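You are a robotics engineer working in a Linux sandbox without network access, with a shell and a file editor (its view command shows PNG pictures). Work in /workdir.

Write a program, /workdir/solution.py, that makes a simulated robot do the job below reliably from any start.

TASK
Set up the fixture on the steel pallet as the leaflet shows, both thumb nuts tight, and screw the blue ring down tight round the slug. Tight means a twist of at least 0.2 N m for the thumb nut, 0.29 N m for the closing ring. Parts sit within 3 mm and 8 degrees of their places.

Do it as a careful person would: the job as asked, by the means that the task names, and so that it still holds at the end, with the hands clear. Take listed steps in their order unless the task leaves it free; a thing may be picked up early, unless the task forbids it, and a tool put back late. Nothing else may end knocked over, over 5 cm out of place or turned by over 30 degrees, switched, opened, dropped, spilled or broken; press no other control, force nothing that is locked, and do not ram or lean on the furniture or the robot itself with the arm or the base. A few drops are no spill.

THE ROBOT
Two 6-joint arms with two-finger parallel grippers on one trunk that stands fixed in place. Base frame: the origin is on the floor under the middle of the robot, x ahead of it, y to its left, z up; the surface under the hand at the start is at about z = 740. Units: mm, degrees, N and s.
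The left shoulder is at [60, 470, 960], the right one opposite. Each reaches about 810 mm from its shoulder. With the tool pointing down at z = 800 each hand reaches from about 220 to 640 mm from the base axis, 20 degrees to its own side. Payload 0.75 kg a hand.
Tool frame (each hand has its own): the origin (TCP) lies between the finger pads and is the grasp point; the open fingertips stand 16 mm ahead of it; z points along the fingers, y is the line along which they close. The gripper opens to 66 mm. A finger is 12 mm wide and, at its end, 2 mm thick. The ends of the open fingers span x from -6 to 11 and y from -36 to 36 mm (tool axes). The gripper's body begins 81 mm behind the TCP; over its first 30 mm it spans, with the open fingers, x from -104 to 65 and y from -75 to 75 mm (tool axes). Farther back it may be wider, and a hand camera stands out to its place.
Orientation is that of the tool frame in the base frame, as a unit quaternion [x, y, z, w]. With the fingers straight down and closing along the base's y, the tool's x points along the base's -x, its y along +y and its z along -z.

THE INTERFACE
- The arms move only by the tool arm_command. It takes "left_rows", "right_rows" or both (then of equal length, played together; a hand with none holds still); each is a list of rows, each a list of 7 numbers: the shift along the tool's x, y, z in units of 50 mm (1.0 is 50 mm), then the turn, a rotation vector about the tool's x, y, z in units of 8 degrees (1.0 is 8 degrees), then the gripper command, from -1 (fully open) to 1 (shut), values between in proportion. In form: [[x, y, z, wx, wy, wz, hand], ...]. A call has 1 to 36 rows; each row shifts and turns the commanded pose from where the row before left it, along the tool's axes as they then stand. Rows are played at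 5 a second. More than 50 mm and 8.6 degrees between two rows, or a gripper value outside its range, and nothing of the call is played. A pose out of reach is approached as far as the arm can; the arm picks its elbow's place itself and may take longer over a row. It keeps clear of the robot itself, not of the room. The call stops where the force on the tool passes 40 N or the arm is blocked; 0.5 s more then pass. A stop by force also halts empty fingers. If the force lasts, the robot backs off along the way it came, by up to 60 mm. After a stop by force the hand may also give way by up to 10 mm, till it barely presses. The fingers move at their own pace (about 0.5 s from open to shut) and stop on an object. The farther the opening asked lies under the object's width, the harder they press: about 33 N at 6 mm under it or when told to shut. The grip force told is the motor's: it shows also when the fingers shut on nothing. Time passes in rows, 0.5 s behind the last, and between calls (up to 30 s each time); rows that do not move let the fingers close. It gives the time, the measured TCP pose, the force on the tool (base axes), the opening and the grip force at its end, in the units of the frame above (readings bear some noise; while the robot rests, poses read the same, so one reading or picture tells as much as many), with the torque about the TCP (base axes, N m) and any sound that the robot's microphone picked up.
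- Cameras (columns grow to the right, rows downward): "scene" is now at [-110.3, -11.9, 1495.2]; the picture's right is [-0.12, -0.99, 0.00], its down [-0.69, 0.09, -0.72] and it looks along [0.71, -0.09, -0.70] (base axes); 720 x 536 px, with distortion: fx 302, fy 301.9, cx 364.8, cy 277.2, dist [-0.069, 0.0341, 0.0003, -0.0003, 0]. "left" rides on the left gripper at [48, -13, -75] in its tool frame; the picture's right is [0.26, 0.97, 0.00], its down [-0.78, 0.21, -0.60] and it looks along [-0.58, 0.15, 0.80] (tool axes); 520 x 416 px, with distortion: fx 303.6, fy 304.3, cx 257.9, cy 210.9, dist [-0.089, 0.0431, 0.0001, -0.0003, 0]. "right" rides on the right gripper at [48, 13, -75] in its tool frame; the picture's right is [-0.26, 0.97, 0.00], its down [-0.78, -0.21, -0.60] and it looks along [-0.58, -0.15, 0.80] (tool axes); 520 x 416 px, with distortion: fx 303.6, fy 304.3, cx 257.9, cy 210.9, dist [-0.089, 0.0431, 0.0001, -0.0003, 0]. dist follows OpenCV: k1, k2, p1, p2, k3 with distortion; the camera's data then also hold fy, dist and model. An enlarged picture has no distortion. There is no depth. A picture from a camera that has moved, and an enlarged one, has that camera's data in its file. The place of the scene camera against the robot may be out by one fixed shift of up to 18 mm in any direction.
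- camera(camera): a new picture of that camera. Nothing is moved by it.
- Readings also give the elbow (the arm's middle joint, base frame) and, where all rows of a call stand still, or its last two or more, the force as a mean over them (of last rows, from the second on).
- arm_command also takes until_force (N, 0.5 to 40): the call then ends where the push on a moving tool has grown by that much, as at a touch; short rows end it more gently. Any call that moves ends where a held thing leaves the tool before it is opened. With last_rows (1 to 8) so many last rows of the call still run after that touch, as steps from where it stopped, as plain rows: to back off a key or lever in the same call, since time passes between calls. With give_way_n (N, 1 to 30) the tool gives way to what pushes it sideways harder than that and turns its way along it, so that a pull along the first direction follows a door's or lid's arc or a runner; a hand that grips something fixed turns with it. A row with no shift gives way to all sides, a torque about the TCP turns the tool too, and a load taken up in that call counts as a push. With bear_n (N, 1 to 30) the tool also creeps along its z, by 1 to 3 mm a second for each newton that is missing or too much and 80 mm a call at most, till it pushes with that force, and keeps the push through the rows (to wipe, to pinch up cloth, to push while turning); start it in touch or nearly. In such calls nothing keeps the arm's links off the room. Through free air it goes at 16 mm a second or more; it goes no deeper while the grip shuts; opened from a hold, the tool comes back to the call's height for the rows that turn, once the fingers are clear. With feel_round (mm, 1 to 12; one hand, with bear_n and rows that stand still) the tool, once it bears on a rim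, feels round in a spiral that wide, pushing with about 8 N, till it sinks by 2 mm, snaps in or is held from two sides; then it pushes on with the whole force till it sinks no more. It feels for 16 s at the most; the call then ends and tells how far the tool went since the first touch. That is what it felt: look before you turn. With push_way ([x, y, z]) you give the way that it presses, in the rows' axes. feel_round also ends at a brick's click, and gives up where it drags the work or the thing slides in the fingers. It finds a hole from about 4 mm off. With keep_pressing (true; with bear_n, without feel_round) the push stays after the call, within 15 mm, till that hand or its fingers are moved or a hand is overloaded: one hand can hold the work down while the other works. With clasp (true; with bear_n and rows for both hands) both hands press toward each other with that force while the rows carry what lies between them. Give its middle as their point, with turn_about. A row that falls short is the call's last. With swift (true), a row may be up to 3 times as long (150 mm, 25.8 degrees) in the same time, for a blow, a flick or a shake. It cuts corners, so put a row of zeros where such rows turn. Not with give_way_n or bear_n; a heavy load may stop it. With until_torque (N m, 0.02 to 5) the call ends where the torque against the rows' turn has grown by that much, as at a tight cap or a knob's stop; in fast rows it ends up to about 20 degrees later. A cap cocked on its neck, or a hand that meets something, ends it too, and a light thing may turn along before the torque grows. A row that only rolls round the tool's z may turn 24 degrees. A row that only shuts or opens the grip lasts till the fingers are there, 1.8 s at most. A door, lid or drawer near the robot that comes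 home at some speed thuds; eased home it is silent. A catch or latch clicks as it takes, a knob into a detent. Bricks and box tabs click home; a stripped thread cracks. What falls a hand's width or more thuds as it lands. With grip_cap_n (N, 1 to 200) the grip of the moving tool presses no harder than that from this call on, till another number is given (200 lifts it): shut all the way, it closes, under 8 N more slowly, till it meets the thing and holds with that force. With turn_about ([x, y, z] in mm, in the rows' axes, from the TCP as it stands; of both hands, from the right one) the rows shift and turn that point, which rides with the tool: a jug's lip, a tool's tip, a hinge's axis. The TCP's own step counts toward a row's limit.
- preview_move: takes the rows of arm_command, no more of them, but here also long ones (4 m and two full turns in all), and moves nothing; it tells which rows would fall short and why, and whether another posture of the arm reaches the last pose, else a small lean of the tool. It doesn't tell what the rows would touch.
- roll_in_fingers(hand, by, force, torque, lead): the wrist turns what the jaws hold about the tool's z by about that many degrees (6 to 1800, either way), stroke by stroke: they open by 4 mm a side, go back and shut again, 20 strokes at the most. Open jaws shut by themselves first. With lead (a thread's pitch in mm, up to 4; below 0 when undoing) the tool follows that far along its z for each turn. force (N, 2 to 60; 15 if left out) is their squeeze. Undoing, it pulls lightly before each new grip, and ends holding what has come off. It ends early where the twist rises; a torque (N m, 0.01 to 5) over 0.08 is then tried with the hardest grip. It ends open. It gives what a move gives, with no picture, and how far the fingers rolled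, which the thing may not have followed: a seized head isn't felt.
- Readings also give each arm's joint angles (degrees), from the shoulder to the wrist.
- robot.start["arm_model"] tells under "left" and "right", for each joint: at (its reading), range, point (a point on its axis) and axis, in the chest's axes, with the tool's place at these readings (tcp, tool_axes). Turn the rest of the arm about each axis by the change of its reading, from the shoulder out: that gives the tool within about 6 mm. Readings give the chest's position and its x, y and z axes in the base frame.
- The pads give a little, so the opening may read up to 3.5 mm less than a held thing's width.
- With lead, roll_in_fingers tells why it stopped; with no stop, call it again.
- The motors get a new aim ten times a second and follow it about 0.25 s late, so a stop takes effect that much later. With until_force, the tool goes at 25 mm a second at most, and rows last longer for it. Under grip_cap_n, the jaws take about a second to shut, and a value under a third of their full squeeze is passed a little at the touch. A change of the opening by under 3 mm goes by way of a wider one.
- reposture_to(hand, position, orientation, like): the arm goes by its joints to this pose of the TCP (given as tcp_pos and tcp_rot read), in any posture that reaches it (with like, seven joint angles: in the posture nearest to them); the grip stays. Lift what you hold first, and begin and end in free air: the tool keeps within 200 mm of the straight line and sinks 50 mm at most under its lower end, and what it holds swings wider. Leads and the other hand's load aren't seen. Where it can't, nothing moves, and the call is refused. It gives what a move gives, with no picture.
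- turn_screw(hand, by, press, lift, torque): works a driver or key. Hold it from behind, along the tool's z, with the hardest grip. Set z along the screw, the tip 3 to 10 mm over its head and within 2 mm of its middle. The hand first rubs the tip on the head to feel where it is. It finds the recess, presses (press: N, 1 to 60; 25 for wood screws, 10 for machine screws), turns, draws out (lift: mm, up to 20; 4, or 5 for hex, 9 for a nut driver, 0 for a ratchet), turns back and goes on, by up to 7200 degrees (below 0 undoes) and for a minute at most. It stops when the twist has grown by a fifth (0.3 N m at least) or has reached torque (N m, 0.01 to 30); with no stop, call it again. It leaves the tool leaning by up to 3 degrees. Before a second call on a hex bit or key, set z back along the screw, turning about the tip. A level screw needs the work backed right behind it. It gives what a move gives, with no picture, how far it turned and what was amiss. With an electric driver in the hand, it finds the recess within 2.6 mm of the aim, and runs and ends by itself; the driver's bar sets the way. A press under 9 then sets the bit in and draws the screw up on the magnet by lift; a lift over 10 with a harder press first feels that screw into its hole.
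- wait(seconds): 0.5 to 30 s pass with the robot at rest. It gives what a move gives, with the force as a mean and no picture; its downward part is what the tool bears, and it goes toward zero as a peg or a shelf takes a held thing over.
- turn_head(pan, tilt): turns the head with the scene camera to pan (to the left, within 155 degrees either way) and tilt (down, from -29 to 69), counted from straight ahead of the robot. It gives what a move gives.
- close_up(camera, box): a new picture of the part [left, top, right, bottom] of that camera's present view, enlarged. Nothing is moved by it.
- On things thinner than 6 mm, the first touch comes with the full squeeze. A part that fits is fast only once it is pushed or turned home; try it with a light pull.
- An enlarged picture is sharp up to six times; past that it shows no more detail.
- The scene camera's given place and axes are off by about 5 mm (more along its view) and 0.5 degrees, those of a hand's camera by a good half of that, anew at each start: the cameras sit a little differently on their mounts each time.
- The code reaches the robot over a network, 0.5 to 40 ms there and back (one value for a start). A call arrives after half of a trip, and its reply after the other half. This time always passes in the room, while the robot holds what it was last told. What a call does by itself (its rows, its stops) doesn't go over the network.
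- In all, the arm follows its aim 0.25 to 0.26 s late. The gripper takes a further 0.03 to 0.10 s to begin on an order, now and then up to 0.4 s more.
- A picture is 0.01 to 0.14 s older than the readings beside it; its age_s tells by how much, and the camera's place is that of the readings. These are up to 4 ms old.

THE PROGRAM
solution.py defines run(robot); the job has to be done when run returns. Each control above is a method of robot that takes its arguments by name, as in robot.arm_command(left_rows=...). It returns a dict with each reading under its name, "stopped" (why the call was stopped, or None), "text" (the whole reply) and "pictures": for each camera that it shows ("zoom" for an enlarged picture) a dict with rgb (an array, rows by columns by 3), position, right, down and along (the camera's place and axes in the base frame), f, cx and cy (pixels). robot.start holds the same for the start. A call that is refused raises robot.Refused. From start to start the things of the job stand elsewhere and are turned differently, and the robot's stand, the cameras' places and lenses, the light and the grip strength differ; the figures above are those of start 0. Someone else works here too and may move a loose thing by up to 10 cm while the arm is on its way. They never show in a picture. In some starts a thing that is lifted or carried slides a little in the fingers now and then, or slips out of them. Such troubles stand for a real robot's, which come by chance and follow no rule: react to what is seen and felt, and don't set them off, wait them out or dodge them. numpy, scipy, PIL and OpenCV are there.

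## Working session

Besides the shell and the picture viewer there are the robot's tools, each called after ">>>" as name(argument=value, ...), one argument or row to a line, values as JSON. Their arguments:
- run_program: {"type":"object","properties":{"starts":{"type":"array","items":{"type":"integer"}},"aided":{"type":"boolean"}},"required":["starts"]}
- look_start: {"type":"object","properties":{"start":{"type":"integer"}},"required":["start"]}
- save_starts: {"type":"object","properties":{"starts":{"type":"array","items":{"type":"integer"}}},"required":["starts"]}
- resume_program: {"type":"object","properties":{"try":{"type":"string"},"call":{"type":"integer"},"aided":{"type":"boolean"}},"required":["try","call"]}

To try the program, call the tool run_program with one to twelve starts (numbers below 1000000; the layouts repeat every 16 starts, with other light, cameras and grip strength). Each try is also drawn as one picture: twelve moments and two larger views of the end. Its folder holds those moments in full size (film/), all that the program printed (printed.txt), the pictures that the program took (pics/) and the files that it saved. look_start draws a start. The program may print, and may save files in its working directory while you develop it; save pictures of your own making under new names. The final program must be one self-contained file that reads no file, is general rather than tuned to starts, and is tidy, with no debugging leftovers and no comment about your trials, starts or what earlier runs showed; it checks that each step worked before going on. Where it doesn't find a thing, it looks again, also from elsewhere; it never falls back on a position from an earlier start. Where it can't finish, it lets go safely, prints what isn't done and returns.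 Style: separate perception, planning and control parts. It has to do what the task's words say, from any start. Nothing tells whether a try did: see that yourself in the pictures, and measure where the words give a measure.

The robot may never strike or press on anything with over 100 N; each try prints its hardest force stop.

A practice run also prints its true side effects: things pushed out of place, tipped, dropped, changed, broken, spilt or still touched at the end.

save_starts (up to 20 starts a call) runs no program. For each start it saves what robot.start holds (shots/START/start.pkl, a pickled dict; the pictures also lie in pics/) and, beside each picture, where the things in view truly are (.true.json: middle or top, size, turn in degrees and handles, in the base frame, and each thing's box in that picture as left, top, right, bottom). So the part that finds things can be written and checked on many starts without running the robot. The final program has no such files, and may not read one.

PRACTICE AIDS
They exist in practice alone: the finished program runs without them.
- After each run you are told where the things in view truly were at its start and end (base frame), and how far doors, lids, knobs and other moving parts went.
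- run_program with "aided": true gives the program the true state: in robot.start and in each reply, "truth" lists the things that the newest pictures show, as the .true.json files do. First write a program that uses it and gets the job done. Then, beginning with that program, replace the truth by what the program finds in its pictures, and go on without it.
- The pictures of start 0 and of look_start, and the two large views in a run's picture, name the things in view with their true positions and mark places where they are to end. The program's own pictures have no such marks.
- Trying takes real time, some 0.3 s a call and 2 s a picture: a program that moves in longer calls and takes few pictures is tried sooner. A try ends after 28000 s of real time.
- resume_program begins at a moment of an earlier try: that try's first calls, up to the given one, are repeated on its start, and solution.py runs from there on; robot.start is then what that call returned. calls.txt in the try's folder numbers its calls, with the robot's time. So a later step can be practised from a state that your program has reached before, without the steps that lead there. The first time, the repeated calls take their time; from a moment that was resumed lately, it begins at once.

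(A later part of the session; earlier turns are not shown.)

View /workdir/v/a.png

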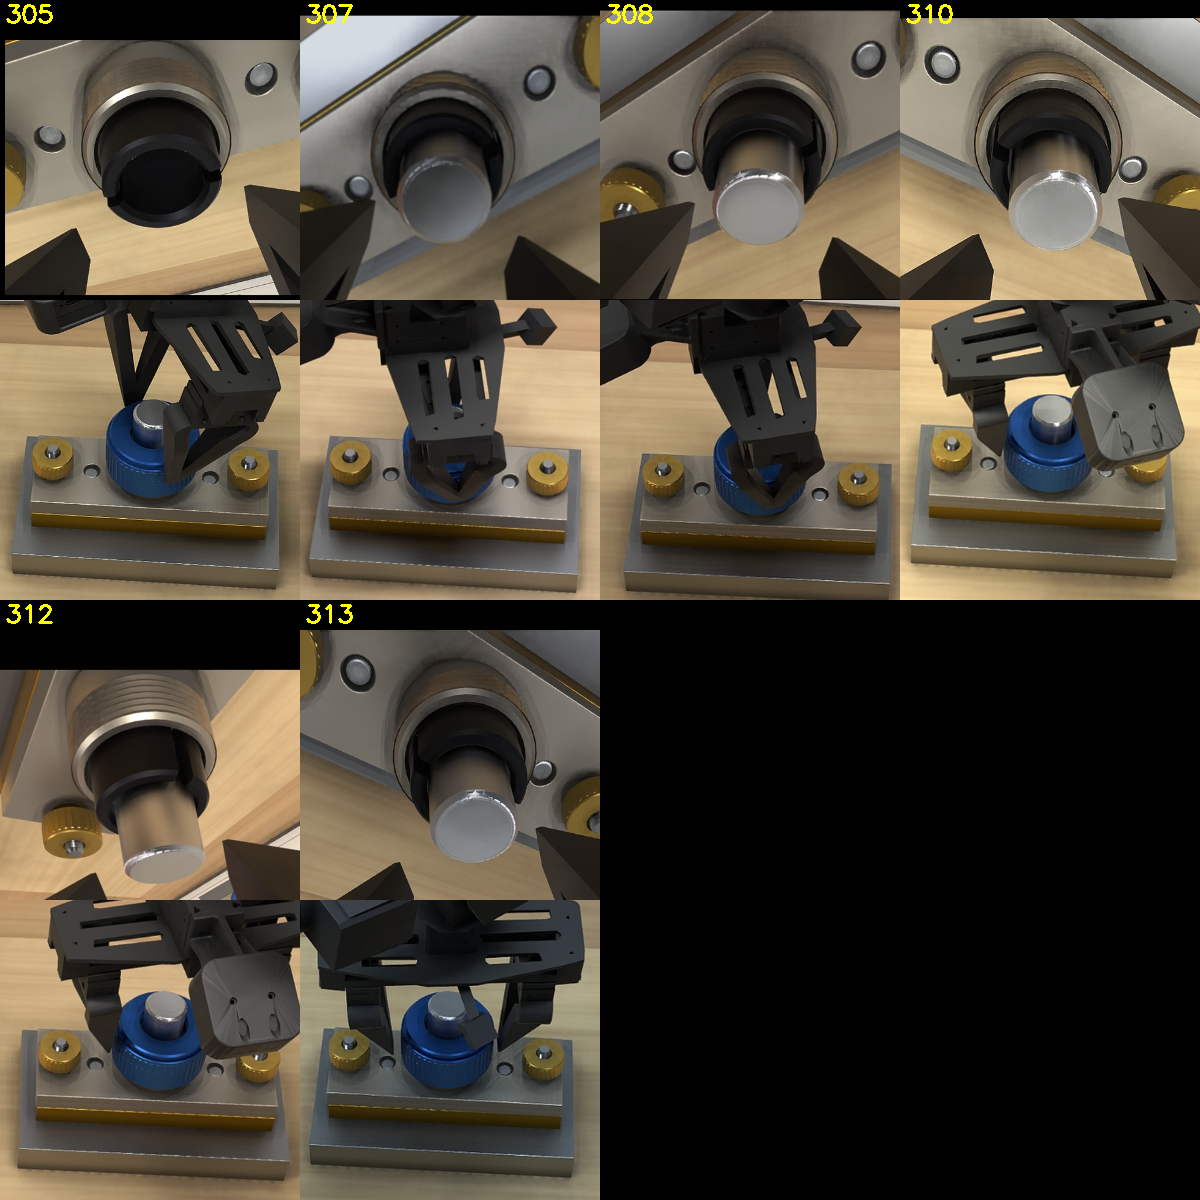

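View /workdir/runs/041_start307/film.png

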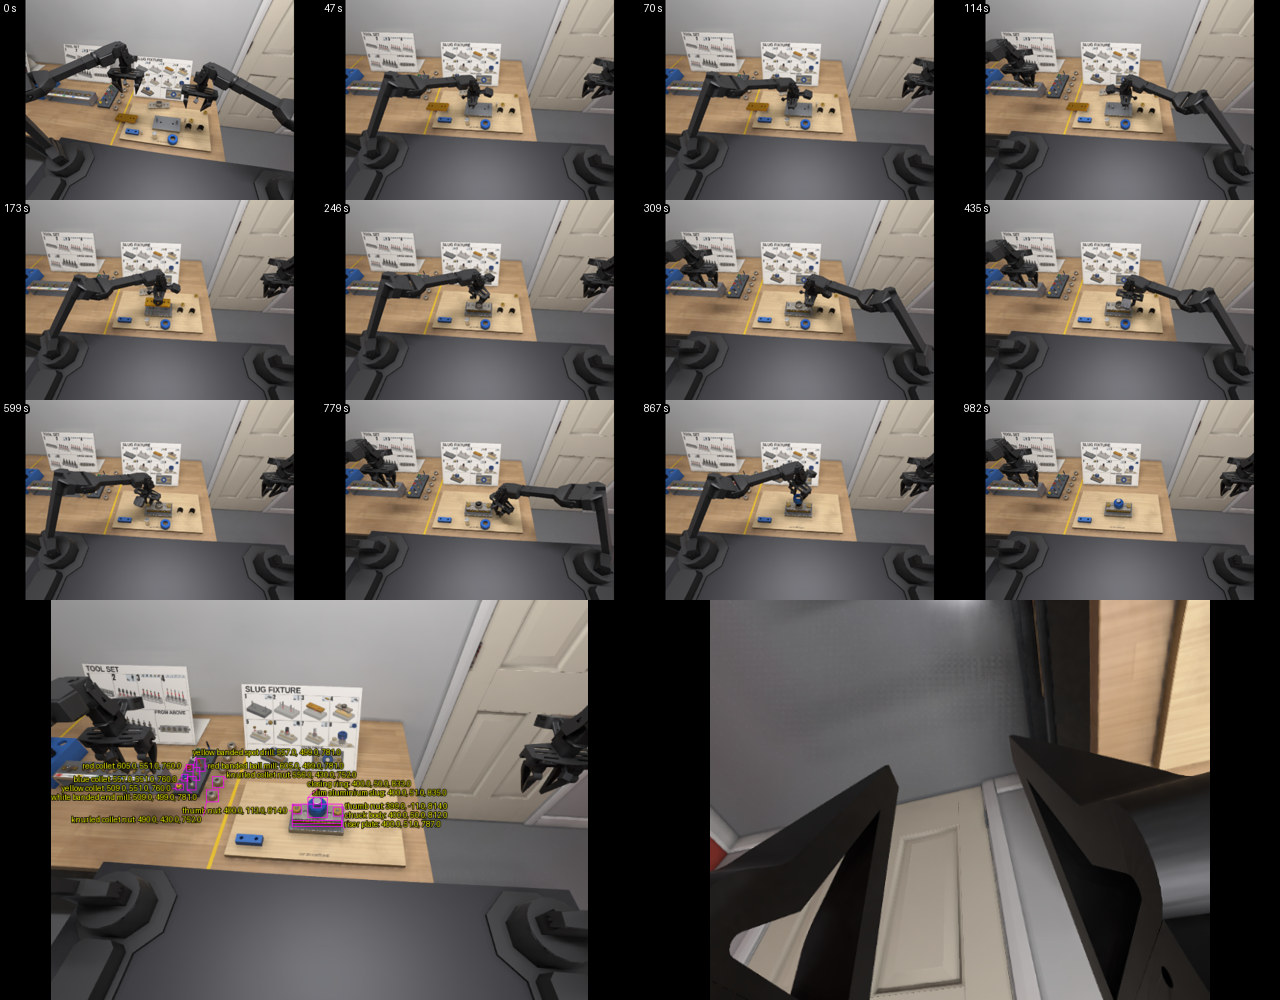

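>>> run_program(
  starts=[314,315,316,317,318,319,322,324,328,334],
)

```text
start 314: the program ran to its end; ended at 975 s after 627 calls; force stops 0; side effects: none; picture: runs/042_start314/film.png
truly, at the start (base frame, mm): dowel pin middle [336.0, 259.0, 778.0], turned 87.0 degrees; dowel pin middle [322.0, 197.0, 778.0], turned -19.0 degrees; riser plate middle [448.0, 212.0, 765.0], turned -96.0 degrees; chuck body middle [548.0, 265.0, 776.0], turned -109.0 degrees; soft jaw middle [450.0, -135.0, 777.0], turned -90.0 degrees; soft jaw middle [450.0, -210.0, 777.0], turned -90.0 degrees; slim aluminium slug middle [314.0, 60.0, 787.0], turned -5.0 degrees; thumb nut middle [346.0, -39.0, 766.0], turned -119.0 degrees; thumb nut middle [638.0, -223.0, 748.0], turned 8.0 degrees; closing ring middle [622.0, -54.0, 768.0], turned 56.0 degrees; steel pallet middle [450.0, 0.0, 792.0], turned -90.0 degrees; fixture kit board middle [460.0, 0.0, 759.0], turned -90.0 degrees; knurled collet nut middle [540.0, 380.0, 752.0], turned 90.0 degrees
truly, at the end (base frame, mm): dowel pin middle [449.0, -38.0, 784.0], turned 40.0 degrees; dowel pin middle [449.0, 38.0, 784.0], turned -60.0 degrees; riser plate middle [450.0, 0.0, 787.0], turned -90.0 degrees; chuck body middle [449.0, 1.0, 812.0], turned -90.0 degrees; soft jaw middle [459.0, 0.0, 825.0], turned -91.0 degrees; slim aluminium slug middle [449.0, 0.0, 835.0], turned 10.0 degrees; thumb nut middle [449.0, -62.0, 814.0], turned -139.0 degrees; thumb nut middle [450.0, 62.0, 814.0], turned 54.0 degrees; closing ring middle [449.0, 1.0, 833.0], turned 53.0 degrees; white banded end mill middle [559.0, 449.0, 781.0], turned -90.0 degrees; yellow collet middle [559.0, 501.0, 760.0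], turned -90.0 degrees; knurled collet nut middle [540.0, 380.0, 752.0], turned 90.0 degrees; yellow banded spot drill middle [607.0, 449.0, 781.0], turned -90.0 degrees; blue collet middle [607.0, 501.0, 760.0], turned -90.0 degrees; knurled collet nut middle [606.0, 380.0, 752.0], turned 90.0 degrees; red banded ball mill middle [655.0, 449.0, 781.0], turned -90.0 degrees
A thumb nut bears a twist of 0.32 N m.
A thumb nut bears a twist of 0.33 N m.
The ring bears a twist of 0.56 N m.
The fixture is set up, and both nuts and the ring are tight.

start 315: the program ran to its end; ended at 779 s after 544 calls; force stops 0; side effects: none; picture: runs/042_start315/film.png
truly, at the start (base frame, mm): dowel pin middle [550.0, 166.0, 778.0], turned 25.0 degrees; dowel pin middle [504.0, 190.0, 778.0], turned 34.0 degrees; riser plate middle [379.0, 387.0, 765.0], turned 98.0 degrees; chuck body middle [544.0, 379.0, 776.0], turned -132.0 degrees; soft jaw middle [400.0, 15.0, 777.0], turned -90.0 degrees; soft jaw middle [400.0, -60.0, 777.0], turned -90.0 degrees; slim aluminium slug middle [365.0, 19.0, 787.0], turned -89.0 degrees; thumb nut middle [241.0, -79.0, 748.0], turned -178.0 degrees; thumb nut middle [451.0, -81.0, 766.0], turned -120.0 degrees; closing ring middle [511.0, -10.0, 773.0], turned 105.0 degrees; steel pallet middle [400.0, 150.0, 792.0], turned -90.0 degrees; fixture kit board middle [410.0, 150.0, 759.0], turned -90.0 degrees; knurled collet nut middle [490.0, 530.0, 752.0], turned 90.0 degrees; knurled collet nut middle [556.0, 530.0, 752.0], turned 90.0 degrees; white banded end mill middle [509.0, 599.0, 781.0], turned -90.0 degrees; yellow banded spot drill middle [557.0, 599.0, 781.0], turned -90.0 degrees
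truly, at the end (base frame, mm): dowel pin middle [400.0, 189.0, 784.0], turned -35.0 degrees; dowel pin middle [400.0, 113.0, 784.0], turned -29.0 degrees; riser plate middle [400.0, 151.0, 787.0], turned 90.0 degrees; chuck body middle [400.0, 151.0, 812.0], turned -90.0 degrees; slim aluminium slug middle [401.0, 150.0, 835.0], turned -60.0 degrees; thumb nut middle [399.0, 213.0, 814.0], turned -49.0 degrees; thumb nut middle [399.0, 89.0, 814.0], turned -127.0 degrees; closing ring middle [400.0, 151.0, 833.0], turned 92.0 degrees; knurled collet nut middle [490.0, 530.0, 752.0], turned 90.0 degrees; white banded end mill middle [509.0, 599.0, 781.0], turned -90.0 degrees; yellow banded spot drill middle [557.0, 599.0, 781.0], turned -90.0 degrees; knurled collet nut middle [556.0, 530.0, 752.0], turned 90.0 degrees; yellow collet middle [509.0, 651.0, 760.0], turned -90.0 degrees; red banded ball mill middle [605.0, 599.0, 781.0], turned -90.0 degrees; blue collet middle [557.0, 651.0, 760.0], turned -90.0 degrees; knurled collet nut middle [622.0, 530.0, 752.0], turned 90.0 degrees
A thumb nut bears a twist of 0.34 N m.
A thumb nut bears a twist of 0.30 N m.
The ring bears a twist of 0.46 N m.
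The fixture is set up, and both nuts and the ring are tight.

start 316: the program ran to its end; ended at 831 s after 576 calls; force stops 0; side effects: none; picture: runs/042_start316/film.png
truly, at the start (base frame, mm): dowel pin middle [331.0, -130.0, 778.0], turned -25.0 degrees; dowel pin middle [491.0, -65.0, 778.0], turned -136.0 degrees; riser plate middle [348.0, 244.0, 759.0], turned 18.0 degrees; chuck body middle [541.0, 44.0, 776.0], turned -179.0 degrees; soft jaw middle [400.0, -185.0, 777.0], turned -90.0 degrees; soft jaw middle [400.0, -260.0, 777.0], turned -90.0 degrees; slim aluminium slug middle [444.0, -262.0, 787.0], turned 9.0 degrees; thumb nut middle [548.0, -303.0, 766.0], turned -1.0 degrees; thumb nut middle [358.0, -273.0, 766.0], turned -159.0 degrees; closing ring middle [553.0, -99.0, 773.0], turned -121.0 degrees; steel pallet middle [400.0, -50.0, 792.0], turned -90.0 degrees; fixture kit board middle [410.0, -50.0, 759.0], turned -90.0 degrees; fixture leaflet middle [730.0, 75.0, 873.0], turned -90.0 degrees; knurled collet nut middle [490.0, 330.0, 752.0], turned 90.0 degrees; knurled collet nut middle [556.0, 330.0, 752.0], turned 90.0 degrees
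truly, at the end (base frame, mm): dowel pin middle [400.0, -13.0, 784.0], turned -106.0 degrees; riser plate middle [399.0, -50.0, 787.0], turned 90.0 degrees; chuck body middle [400.0, -51.0, 812.0], turned 90.0 degrees; soft jaw middle [389.0, -51.0, 825.0], turned 91.0 degrees; soft jaw middle [410.0, -51.0, 825.0], turned -91.0 degrees; slim aluminium slug middle [399.0, -50.0, 835.0], turned 23.0 degrees; thumb nut middle [399.0, -112.0, 814.0], turned -6.0 degrees; thumb nut middle [400.0, 12.0, 814.0], turned 178.0 degrees; closing ring middle [400.0, -51.0, 833.0], turned -123.0 degrees; white banded end mill middle [509.0, 399.0, 781.0], turned -90.0 degrees; yellow collet middle [509.0, 451.0, 760.0], turned -90.0 degrees; yellow banded spot drill middle [557.0, 399.0, 781.0], turned -90.0 degrees; knurled collet nut middle [490.0, 330.0, 752.0], turned 90.0 degrees; blue collet middle [557.0, 451.0, 760.0], turned -90.0 degrees; red banded ball mill middle [605.0, 399.0, 781.0], turned -90.0 degrees; knurled collet nut middle [556.0, 330.0, 752.0], turned 90.0 degrees
A thumb nut bears a twist of 0.30 N m.
A thumb nut bears a twist of 0.33 N m.
The ring bears a twist of 0.54 N m.
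The fixture is set up, and both nuts and the ring are tight.

start 317: the program ran to its end; ended at 928 s after 619 calls; force stops 0; side effects: none; picture: runs/042_start317/film.png
truly, at the start (base frame, mm): dowel pin middle [289.0, 188.0, 778.0], turned -116.0 degrees; dowel pin middle [322.0, 50.0, 778.0], turned 175.0 degrees; riser plate middle [395.0, 235.0, 765.0], turned -90.0 degrees; chuck body middle [510.0, 288.0, 776.0], turned 51.0 degrees; soft jaw middle [400.0, -85.0, 777.0], turned -90.0 degrees; soft jaw middle [400.0, -160.0, 777.0], turned -90.0 degrees; slim aluminium slug middle [475.0, -146.0, 787.0], turned -75.0 degrees; thumb nut middle [573.0, 63.0, 751.0], turned 36.0 degrees; thumb nut middle [536.0, -39.0, 766.0], turned 35.0 degrees; closing ring middle [263.0, -225.0, 765.0], turned 102.0 degrees; steel pallet middle [400.0, 50.0, 792.0], turned -90.0 degrees; fixture kit board middle [410.0, 50.0, 759.0], turned -90.0 degrees
truly, at the end (base frame, mm): dowel pin middle [400.0, 13.0, 784.0], turned -164.0 degrees; dowel pin middle [400.0, 89.0, 784.0], turned 146.0 degrees; riser plate middle [400.0, 50.0, 787.0], turned -90.0 degrees; chuck body middle [400.0, 50.0, 812.0], turned 90.0 degrees; soft jaw middle [410.0, 50.0, 825.0], turned -92.0 degrees; slim aluminium slug middle [400.0, 51.0, 835.0], turned -58.0 degrees; thumb nut middle [399.0, 113.0, 814.0], turned -158.0 degrees; thumb nut middle [399.0, -11.0, 814.0], turned 169.0 degrees; closing ring middle [400.0, 50.0, 833.0], turned 84.0 degrees; white banded end mill middle [509.0, 499.0, 781.0], turned -90.0 degrees; knurled collet nut middle [490.0, 430.0, 752.0], turned 90.0 degrees; yellow collet middle [509.0, 551.0, 760.0], turned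 -90.0 degrees; yellow banded spot drill middle [557.0, 499.0, 781.0], turned -90.0 degrees; blue collet middle [557.0, 551.0, 760.0], turned -90.0 degrees; knurled collet nut middle [556.0, 430.0, 752.0], turned 90.0 degrees; red banded ball mill middle [605.0, 499.0, 781.0], turned -90.0 degrees
A thumb nut bears a twist of 0.32 N m.
A thumb nut bears a twist of 0.30 N m.
Trying again, because the ring slipped out of the fingers.
The ring bears a twist of 0.50 N m.
The fixture is set up, and both nuts and the ring are tight.

start 318: the program ran to its end; ended at 977 s after 672 calls; force stops 0; side effects: none; picture: runs/042_start318/film.png
truly, at the start (base frame, mm): dowel pin middle [470.0, 215.0, 778.0], turned -169.0 degrees; dowel pin middle [511.0, 215.0, 778.0], turned -15.0 degrees; riser plate middle [495.0, 315.0, 765.0], turned -27.0 degrees; chuck body middle [541.0, 16.0, 776.0], turned -97.0 degrees; soft jaw middle [400.0, -85.0, 777.0], turned -90.0 degrees; soft jaw middle [400.0, -160.0, 777.0], turned -90.0 degrees; slim aluminium slug middle [550.0, 171.0, 787.0], turned 94.0 degrees; thumb nut middle [417.0, -262.0, 748.0], turned -85.0 degrees; thumb nut middle [352.0, -160.0, 766.0], turned 86.0 degrees; closing ring middle [528.0, -173.0, 773.0], turned 92.0 degrees; steel pallet middle [400.0, 50.0, 792.0], turned -90.0 degrees; fixture kit board middle [410.0, 50.0, 759.0], turned -90.0 degrees; fixture leaflet middle [705.0, 132.0, 873.0], turned -88.0 degrees; knurled collet nut middle [490.0, 430.0, 752.0], turned 90.0 degrees
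truly, at the end (base frame, mm): dowel pin middle [400.0, 88.0, 784.0], turned 124.0 degrees; dowel pin middle [400.0, 12.0, 784.0], turned -79.0 degrees; riser plate middle [401.0, 50.0, 787.0], turned -90.0 degrees; chuck body middle [401.0, 50.0, 812.0], turned -90.0 degrees; soft jaw middle [391.0, 50.0, 825.0], turned 89.0 degrees; slim aluminium slug middle [400.0, 50.0, 835.0], turned 96.0 degrees; thumb nut middle [400.0, 112.0, 814.0], turned 70.0 degrees; thumb nut middle [400.0, -12.0, 814.0], turned 70.0 degrees; closing ring middle [401.0, 50.0, 833.0], turned 85.0 degrees; white banded end mill middle [509.0, 499.0, 781.0], turned -90.0 degrees; knurled collet nut middle [490.0, 430.0, 752.0], turned 90.0 degrees; yellow collet middle [509.0, 551.0, 760.0], turned -90.0 degrees; yellow banded spot drill middle [557.0, 499.0, 781.0], turned -90.0 degrees; knurled collet nut middle [556.0, 430.0, 752.0], turned 90.0 degrees; blue collet middle [557.0, 551.0, 760.0], turned -90.0 degrees; red banded ball mill middle [605.0, 499.0, 781.0], turned -90.0 degrees
Trying again, because the riser is not where it was.
A thumb nut bears a twist of 0.33 N m.
A thumb nut bears a twist of 0.36 N m.
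The ring bears a twist of 0.60 N m.
The fixture is set up, and both nuts and the ring are tight.

start 319: the program ran to its end; ended at 952 s after 629 calls; force stops 0; side effects: none; picture: runs/042_start319/film.png
truly, at the start (base frame, mm): dowel pin middle [328.0, 105.0, 778.0], turned 147.0 degrees; dowel pin middle [543.0, 86.0, 778.0], turned 111.0 degrees; riser plate middle [406.0, 192.0, 765.0], turned 90.0 degrees; chuck body middle [609.0, 257.0, 776.0], turned 105.0 degrees; soft jaw middle [450.0, -135.0, 777.0], turned -90.0 degrees; soft jaw middle [450.0, -210.0, 777.0], turned -90.0 degrees; slim aluminium slug middle [591.0, -157.0, 787.0], turned 148.0 degrees; thumb nut middle [530.0, -183.0, 766.0], turned 44.0 degrees; thumb nut middle [328.0, -152.0, 766.0], turned 10.0 degrees; closing ring middle [583.0, 20.0, 773.0], turned 59.0 degrees; steel pallet middle [450.0, 0.0, 792.0], turned -90.0 degrees; fixture kit board middle [460.0, 0.0, 759.0], turned -90.0 degrees; knurled collet nut middle [540.0, 380.0, 752.0], turned 90.0 degrees
truly, at the end (base frame, mm): dowel pin middle [450.0, 38.0, 784.0], turned 117.0 degrees; dowel pin middle [450.0, -38.0, 784.0], turned 110.0 degrees; riser plate middle [450.0, 0.0, 787.0], turned 90.0 degrees; chuck body middle [451.0, 0.0, 812.0], turned 90.0 degrees; soft jaw middle [461.0, 0.0, 825.0], turned -91.0 degrees; slim aluminium slug middle [451.0, 0.0, 835.0], turned 163.0 degrees; thumb nut middle [450.0, 62.0, 814.0], turned 53.0 degrees; thumb nut middle [450.0, -62.0, 814.0], turned -10.0 degrees; closing ring middle [451.0, 0.0, 833.0], turned 46.0 degrees; white banded end mill middle [559.0, 449.0, 781.0], turned -90.0 degrees; yellow collet middle [559.0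, 501.0, 760.0], turned -90.0 degrees; knurled collet nut middle [540.0, 380.0, 752.0], turned 90.0 degrees; yellow banded spot drill middle [607.0, 449.0, 781.0], turned -90.0 degrees; blue collet middle [607.0, 501.0, 760.0], turned -90.0 degrees; knurled collet nut middle [606.0, 380.0, 752.0], turned 90.0 degrees; red banded ball mill middle [655.0, 449.0, 781.0], turned -90.0 degrees
A thumb nut bears a twist of 0.31 N m.
A thumb nut bears a twist of 0.33 N m.
The ring bears a twist of 0.51 N m.
The fixture is set up, and both nuts and the ring are tight.

start 322: the program ran to its end; ended at 1055 s after 654 calls; force stops 0; side effects: none; picture: runs/042_start322/film.png
truly, at the start (base frame, mm): dowel pin middle [347.0, -24.0, 778.0], turned 150.0 degrees; dowel pin middle [380.0, -202.0, 778.0], turned 134.0 degrees; riser plate middle [450.0, 164.0, 765.0], turned -78.0 degrees; chuck body middle [582.0, 219.0, 776.0], turned 178.0 degrees; soft jaw middle [450.0, -185.0, 777.0], turned -90.0 degrees; soft jaw middle [450.0, -260.0, 777.0], turned -90.0 degrees; slim aluminium slug middle [411.0, -353.0, 752.0], turned 0.0 degrees; thumb nut middle [333.0, -337.0, 748.0], turned -134.0 degrees; thumb nut middle [622.0, -308.0, 751.0], turned -49.0 degrees; closing ring middle [315.0, -172.0, 773.0], turned -107.0 degrees; steel pallet middle [450.0, -50.0, 792.0], turned -90.0 degrees; fixture kit board middle [460.0, -50.0, 759.0], turned -90.0 degrees; knurled collet nut middle [540.0, 330.0, 752.0], turned 90.0 degrees; knurled collet nut middle [606.0, 330.0, 752.0], turned 90.0 degrees; white banded end mill middle [559.0, 399.0, 781.0], turned -90.0 degrees
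truly, at the end (base frame, mm): dowel pin middle [450.0, -89.0, 784.0], turned -179.0 degrees; dowel pin middle [450.0, -13.0, 784.0], turned 167.0 degrees; riser plate middle [450.0, -51.0, 787.0], turned -90.0 degrees; chuck body middle [451.0, -51.0, 812.0], turned 90.0 degrees; soft jaw middle [441.0, -51.0, 825.0], turned 89.0 degrees; soft jaw middle [461.0, -52.0, 825.0], turned -91.0 degrees; slim aluminium slug middle [451.0, -51.0, 835.0], turned -117.0 degrees; thumb nut middle [449.0, -112.0, 814.0], turned 163.0 degrees; thumb nut middle [450.0, 12.0, 814.0], turned -98.0 degrees; closing ring middle [451.0, -51.0, 833.0], turned -117.0 degrees; white banded end mill middle [559.0, 399.0, 781.0], turned -90.0 degrees; yellow collet middle [559.0, 451.0, 760.0], turned -90.0 degrees; knurled collet nut middle [540.0, 330.0, 752.0], turned 90.0 degrees; yellow banded spot drill middle [607.0, 399.0, 781.0], turned -90.0 degrees; blue collet middle [607.0, 451.0, 760.0], turned -90.0 degrees; knurled collet nut middle [606.0, 330.0, 752.0], turned 90.0 degrees
A thumb nut bears a twist of 0.32 N m.
A thumb nut bears a twist of 0.30 N m.
Trying again, because the slug is not where it was.
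The ring bears a twist of 0.50 N m.
The fixture is set up, and both nuts and the ring are tight.

start 324: the program ran to its end; ended at 1202 s after 758 calls; force stops 0; side effects: none; picture: runs/042_start324/film.png
truly, at the start (base frame, mm): dowel pin middle [412.0, 249.0, 778.0], turned 80.0 degrees; dowel pin middle [333.0, 281.0, 778.0], turned 109.0 degrees; riser plate middle [507.0, 227.0, 765.0], turned -84.0 degrees; chuck body middle [635.0, 161.0, 768.0], turned 94.0 degrees; soft jaw middle [450.0, -85.0, 777.0], turned -90.0 degrees; soft jaw middle [450.0, -160.0, 777.0], turned -90.0 degrees; slim aluminium slug middle [397.0, 165.0, 787.0], turned -135.0 degrees; thumb nut middle [605.0, -49.0, 766.0], turned 146.0 degrees; thumb nut middle [446.0, -240.0, 748.0], turned -163.0 degrees; closing ring middle [529.0, -202.0, 773.0], turned -160.0 degrees; steel pallet middle [450.0, 50.0, 792.0], turned -90.0 degrees; fixture kit board middle [460.0, 50.0, 759.0], turned -90.0 degrees
truly, at the end (base frame, mm): dowel pin middle [450.0, 88.0, 784.0], turned 18.0 degrees; dowel pin middle [449.0, 12.0, 784.0], turned 50.0 degrees; riser plate middle [449.0, 50.0, 787.0], turned -91.0 degrees; chuck body middle [449.0, 50.0, 812.0], turned 89.0 degrees; soft jaw middle [459.0, 50.0, 825.0], turned -89.0 degrees; slim aluminium slug middle [449.0, 50.0, 835.0], turned -148.0 degrees; thumb nut middle [450.0, 112.0, 814.0], turned 154.0 degrees; thumb nut middle [449.0, -12.0, 814.0], turned -82.0 degrees; closing ring middle [449.0, 50.0, 833.0], turned -141.0 degrees; white banded end mill middle [559.0, 499.0, 781.0], turned -90.0 degrees; knurled collet nut middle [540.0, 430.0, 752.0], turned 90.0 degrees; yellow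 collet middle [559.0, 551.0, 760.0], turned -90.0 degrees; yellow banded spot drill middle [607.0, 499.0, 781.0], turned -90.0 degrees; knurled collet nut middle [606.0, 430.0, 752.0], turned 90.0 degrees; blue collet middle [607.0, 551.0, 760.0], turned -90.0 degrees; red banded ball mill middle [655.0, 499.0, 781.0], turned -90.0 degrees
Trying again, because the chuck slipped out of the fingers.
Trying again, because the chuck is not where it was.
A thumb nut bears a twist of 0.30 N m.
A thumb nut bears a twist of 0.35 N m.
The ring bears a twist of 0.50 N m.
The fixture is set up, and both nuts and the ring are tight.

start 328: the program ran to its end; ended at 872 s after 594 calls; force stops 0; side effects: none; picture: runs/042_start328/film.png
truly, at the start (base frame, mm): dowel pin middle [365.0, -55.0, 778.0], turned -90.0 degrees; dowel pin middle [567.0, -119.0, 778.0], turned -92.0 degrees; riser plate middle [380.0, 180.0, 760.0], turned -180.0 degrees; chuck body middle [619.0, 98.0, 774.0], turned 104.0 degrees; soft jaw middle [450.0, -235.0, 777.0], turned -90.0 degrees; soft jaw middle [450.0, -310.0, 777.0], turned -90.0 degrees; slim aluminium slug middle [262.0, -270.0, 752.0], turned -90.0 degrees; thumb nut middle [434.0, 43.0, 766.0], turned 103.0 degrees; thumb nut middle [532.0, -172.0, 766.0], turned -19.0 degrees; closing ring middle [400.0, -275.0, 773.0], turned 180.0 degrees; steel pallet middle [450.0, -100.0, 792.0], turned -90.0 degrees; fixture kit board middle [460.0, -100.0, 759.0], turned -90.0 degrees; knurled collet nut middle [540.0, 280.0, 752.0], turned 90.0 degrees; knurled collet nut middle [606.0, 280.0, 752.0], turned 90.0 degrees; white banded end mill middle [559.0, 349.0, 781.0], turned -90.0 degrees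; yellow banded spot drill middle [607.0, 349.0, 781.0], turned -90.0 degrees
truly, at the end (base frame, mm): dowel pin middle [449.0, -62.0, 784.0], turned -56.0 degrees; dowel pin middle [449.0, -138.0, 784.0], turned -33.0 degrees; riser plate middle [449.0, -101.0, 787.0], turned 90.0 degrees; chuck body middle [450.0, -100.0, 812.0], turned 90.0 degrees; soft jaw middle [460.0, -100.0, 825.0], turned -89.0 degrees; slim aluminium slug middle [450.0, -101.0, 835.0], turned -21.0 degrees; thumb nut middle [449.0, -39.0, 814.0], turned 63.0 degrees; thumb nut middle [449.0, -163.0, 814.0], turned -38.0 degrees; closing ring middle [450.0, -100.0, 833.0], turned 178.0 degrees; yellow collet middle [559.0, 401.0, 760.0], turned -90.0 degrees; white banded end mill middle [559.0, 349.0, 781.0], turned -90.0 degrees; blue collet middle [607.0, 401.0, 760.0], turned -90.0 degrees; yellow banded spot drill middle [607.0, 349.0, 781.0], turned -90.0 degrees; knurled collet nut middle [540.0, 280.0, 752.0], turned 90.0 degrees; red collet middle [655.0, 401.0, 760.0], turned -90.0 degrees; red banded ball mill middle [655.0, 349.0, 781.0], turned -90.0 degrees
A thumb nut bears a twist of 0.32 N m.
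A thumb nut bears a twist of 0.35 N m.
The ring bears a twist of 0.52 N m.
The fixture is set up, and both nuts and the ring are tight.

start 334: the program ran to its end; ended at 1035 s after 692 calls; force stops 0; side effects: none; picture: runs/042_start334/film.png
truly, at the start (base frame, mm): dowel pin middle [470.0, 215.0, 778.0], turned -169.0 degrees; dowel pin middle [511.0, 215.0, 778.0], turned -15.0 degrees; riser plate middle [495.0, 315.0, 765.0], turned -27.0 degrees; chuck body middle [541.0, 16.0, 776.0], turned -97.0 degrees; soft jaw middle [400.0, -85.0, 777.0], turned -90.0 degrees; soft jaw middle [400.0, -160.0, 777.0], turned -90.0 degrees; slim aluminium slug middle [550.0, 171.0, 787.0], turned 94.0 degrees; thumb nut middle [417.0, -262.0, 748.0], turned -85.0 degrees; thumb nut middle [352.0, -160.0, 766.0], turned 86.0 degrees; closing ring middle [528.0, -173.0, 773.0], turned 92.0 degrees; steel pallet middle [400.0, 50.0, 792.0], turned -90.0 degrees; fixture kit board middle [410.0, 50.0, 759.0], turned -90.0 degrees; knurled collet nut middle [490.0, 430.0, 752.0], turned 90.0 degrees; white banded end mill middle [509.0, 499.0, 781.0], turned -90.0 degrees
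truly, at the end (base frame, mm): dowel pin middle [400.0, 12.0, 784.0], turned 125.0 degrees; dowel pin middle [400.0, 88.0, 784.0], turned -74.0 degrees; riser plate middle [399.0, 50.0, 787.0], turned -90.0 degrees; chuck body middle [400.0, 50.0, 812.0], turned -90.0 degrees; soft jaw middle [390.0, 51.0, 825.0], turned 89.0 degrees; slim aluminium slug middle [401.0, 50.0, 835.0], turned 79.0 degrees; thumb nut middle [400.0, 112.0, 814.0], turned -21.0 degrees; thumb nut middle [399.0, -12.0, 814.0], turned 55.0 degrees; closing ring middle [400.0, 50.0, 833.0], turned 93.0 degrees; white banded end mill middle [509.0, 499.0, 781.0], turned -90.0 degrees; knurled collet nut middle [490.0, 430.0, 752.0], turned 90.0 degrees; yellow collet middle [509.0, 551.0, 760.0], turned -90.0 degrees; yellow banded spot drill middle [557.0, 499.0, 781.0], turned -90.0 degrees; knurled collet nut middle [556.0, 430.0, 752.0], turned 90.0 degrees; blue collet middle [557.0, 551.0, 760.0], turned -90.0 degrees; red banded ball mill middle [605.0, 499.0, 781.0], turned -90.0 degrees
Trying again, because the riser is not where it was.
Trying again, because the chuck slipped out of the fingers.
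A thumb nut bears a twist of 0.31 N m.
A thumb nut bears a twist of 0.31 N m.
Trying again, because the ring slipped out of the fingers.
The ring bears a twist of 0.70 N m.
The fixture is set up, and both nuts and the ring are tight.
```

```bash
cd /workdir; python3 dev/verify.py 042 314,450,0 315,400,150 316,400,-50 317,400,50 318,400,50 319,450,0 322,450,-50 324,450,50 328,450,-100 334,400,50; md5sum solution.py; cat runs/042_start316/printed.txt; ls runs/042_start316; grep -h -i "thud\|crack\|heard\|sound" runs/04[12]_*/calls.txt | head
```

```text
5d1fd991519d482a513b3ed2ed40692e  solution.py
A thumb nut bears a twist of 0.30 N m.
A thumb nut bears a twist of 0.33 N m.
The ring bears a twist of 0.54 N m.
The fixture is set up, and both nuts and the ring are tight.
calls.txt
film
film.png
pics
printed.txt
solution.py
```

View /workdir/v/a.png

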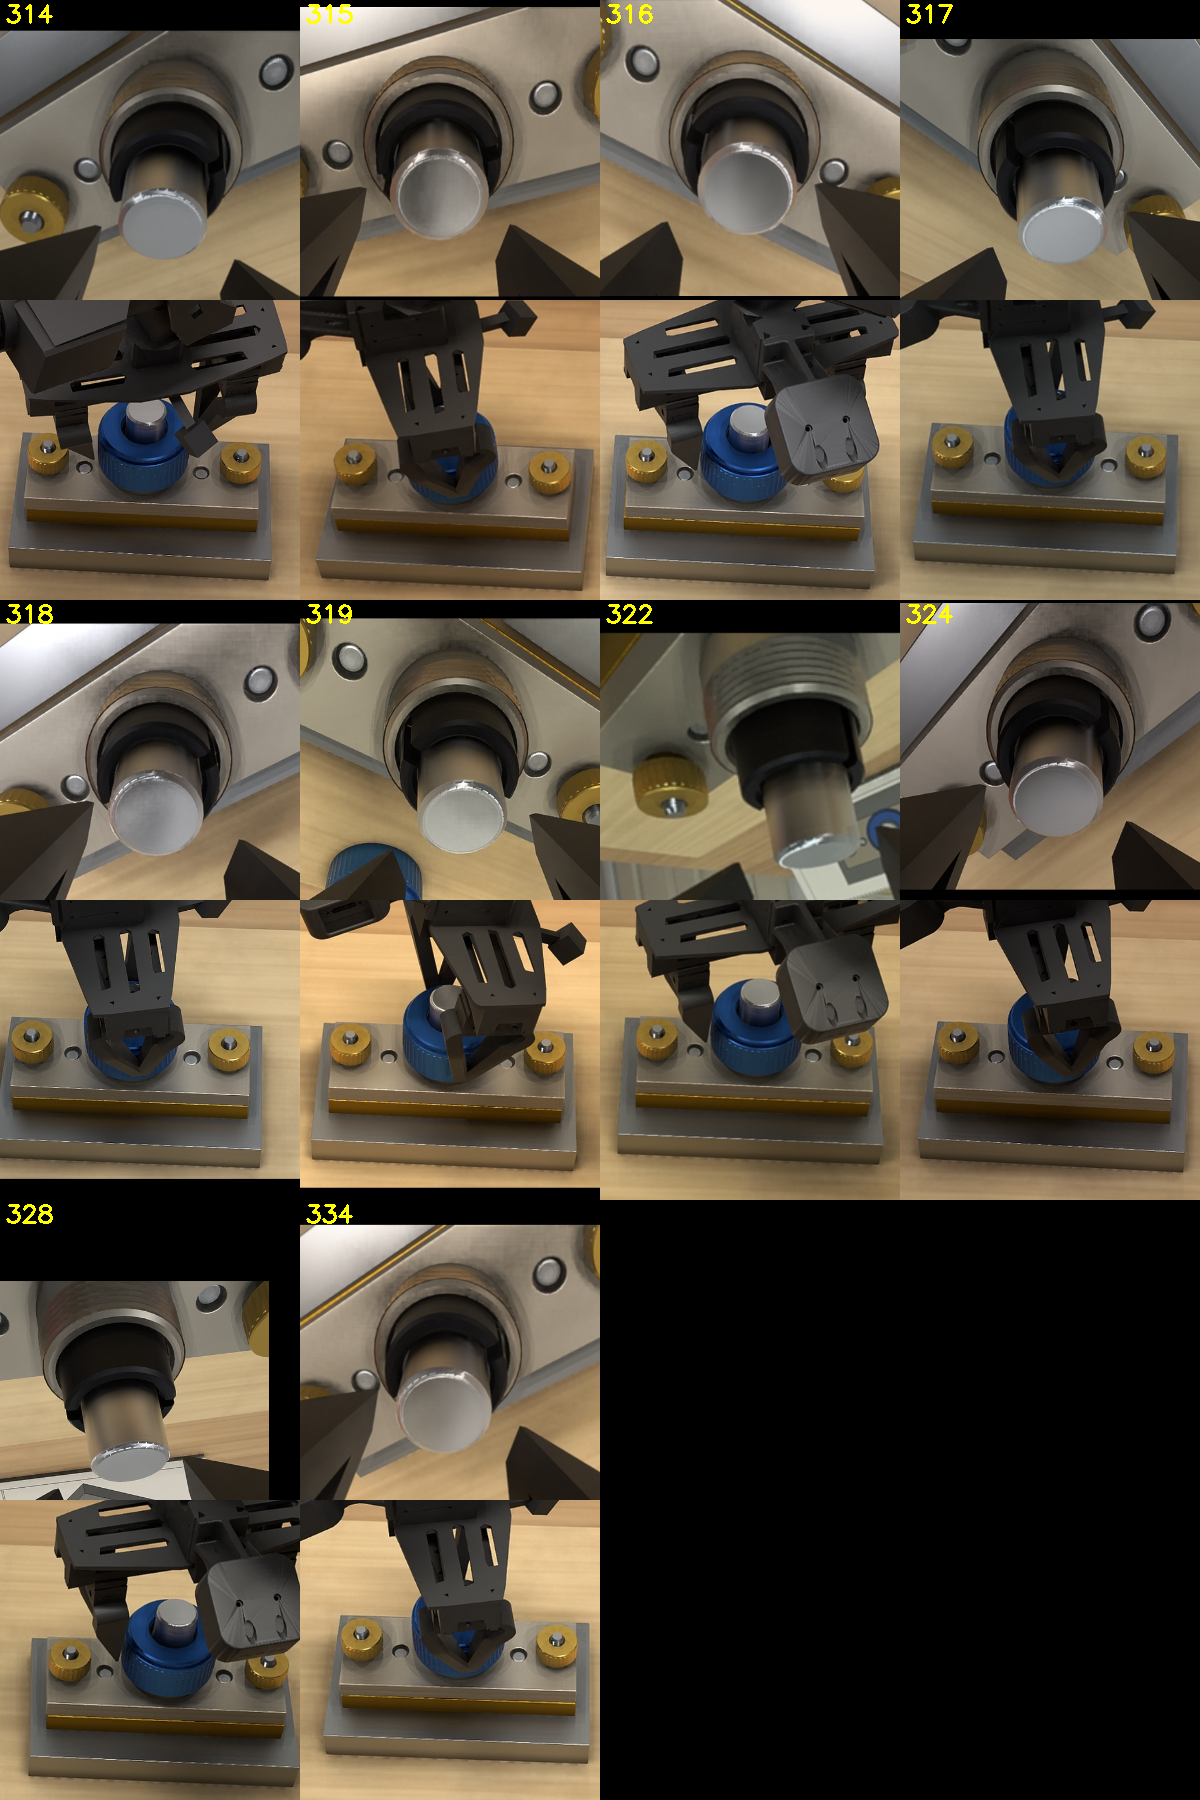

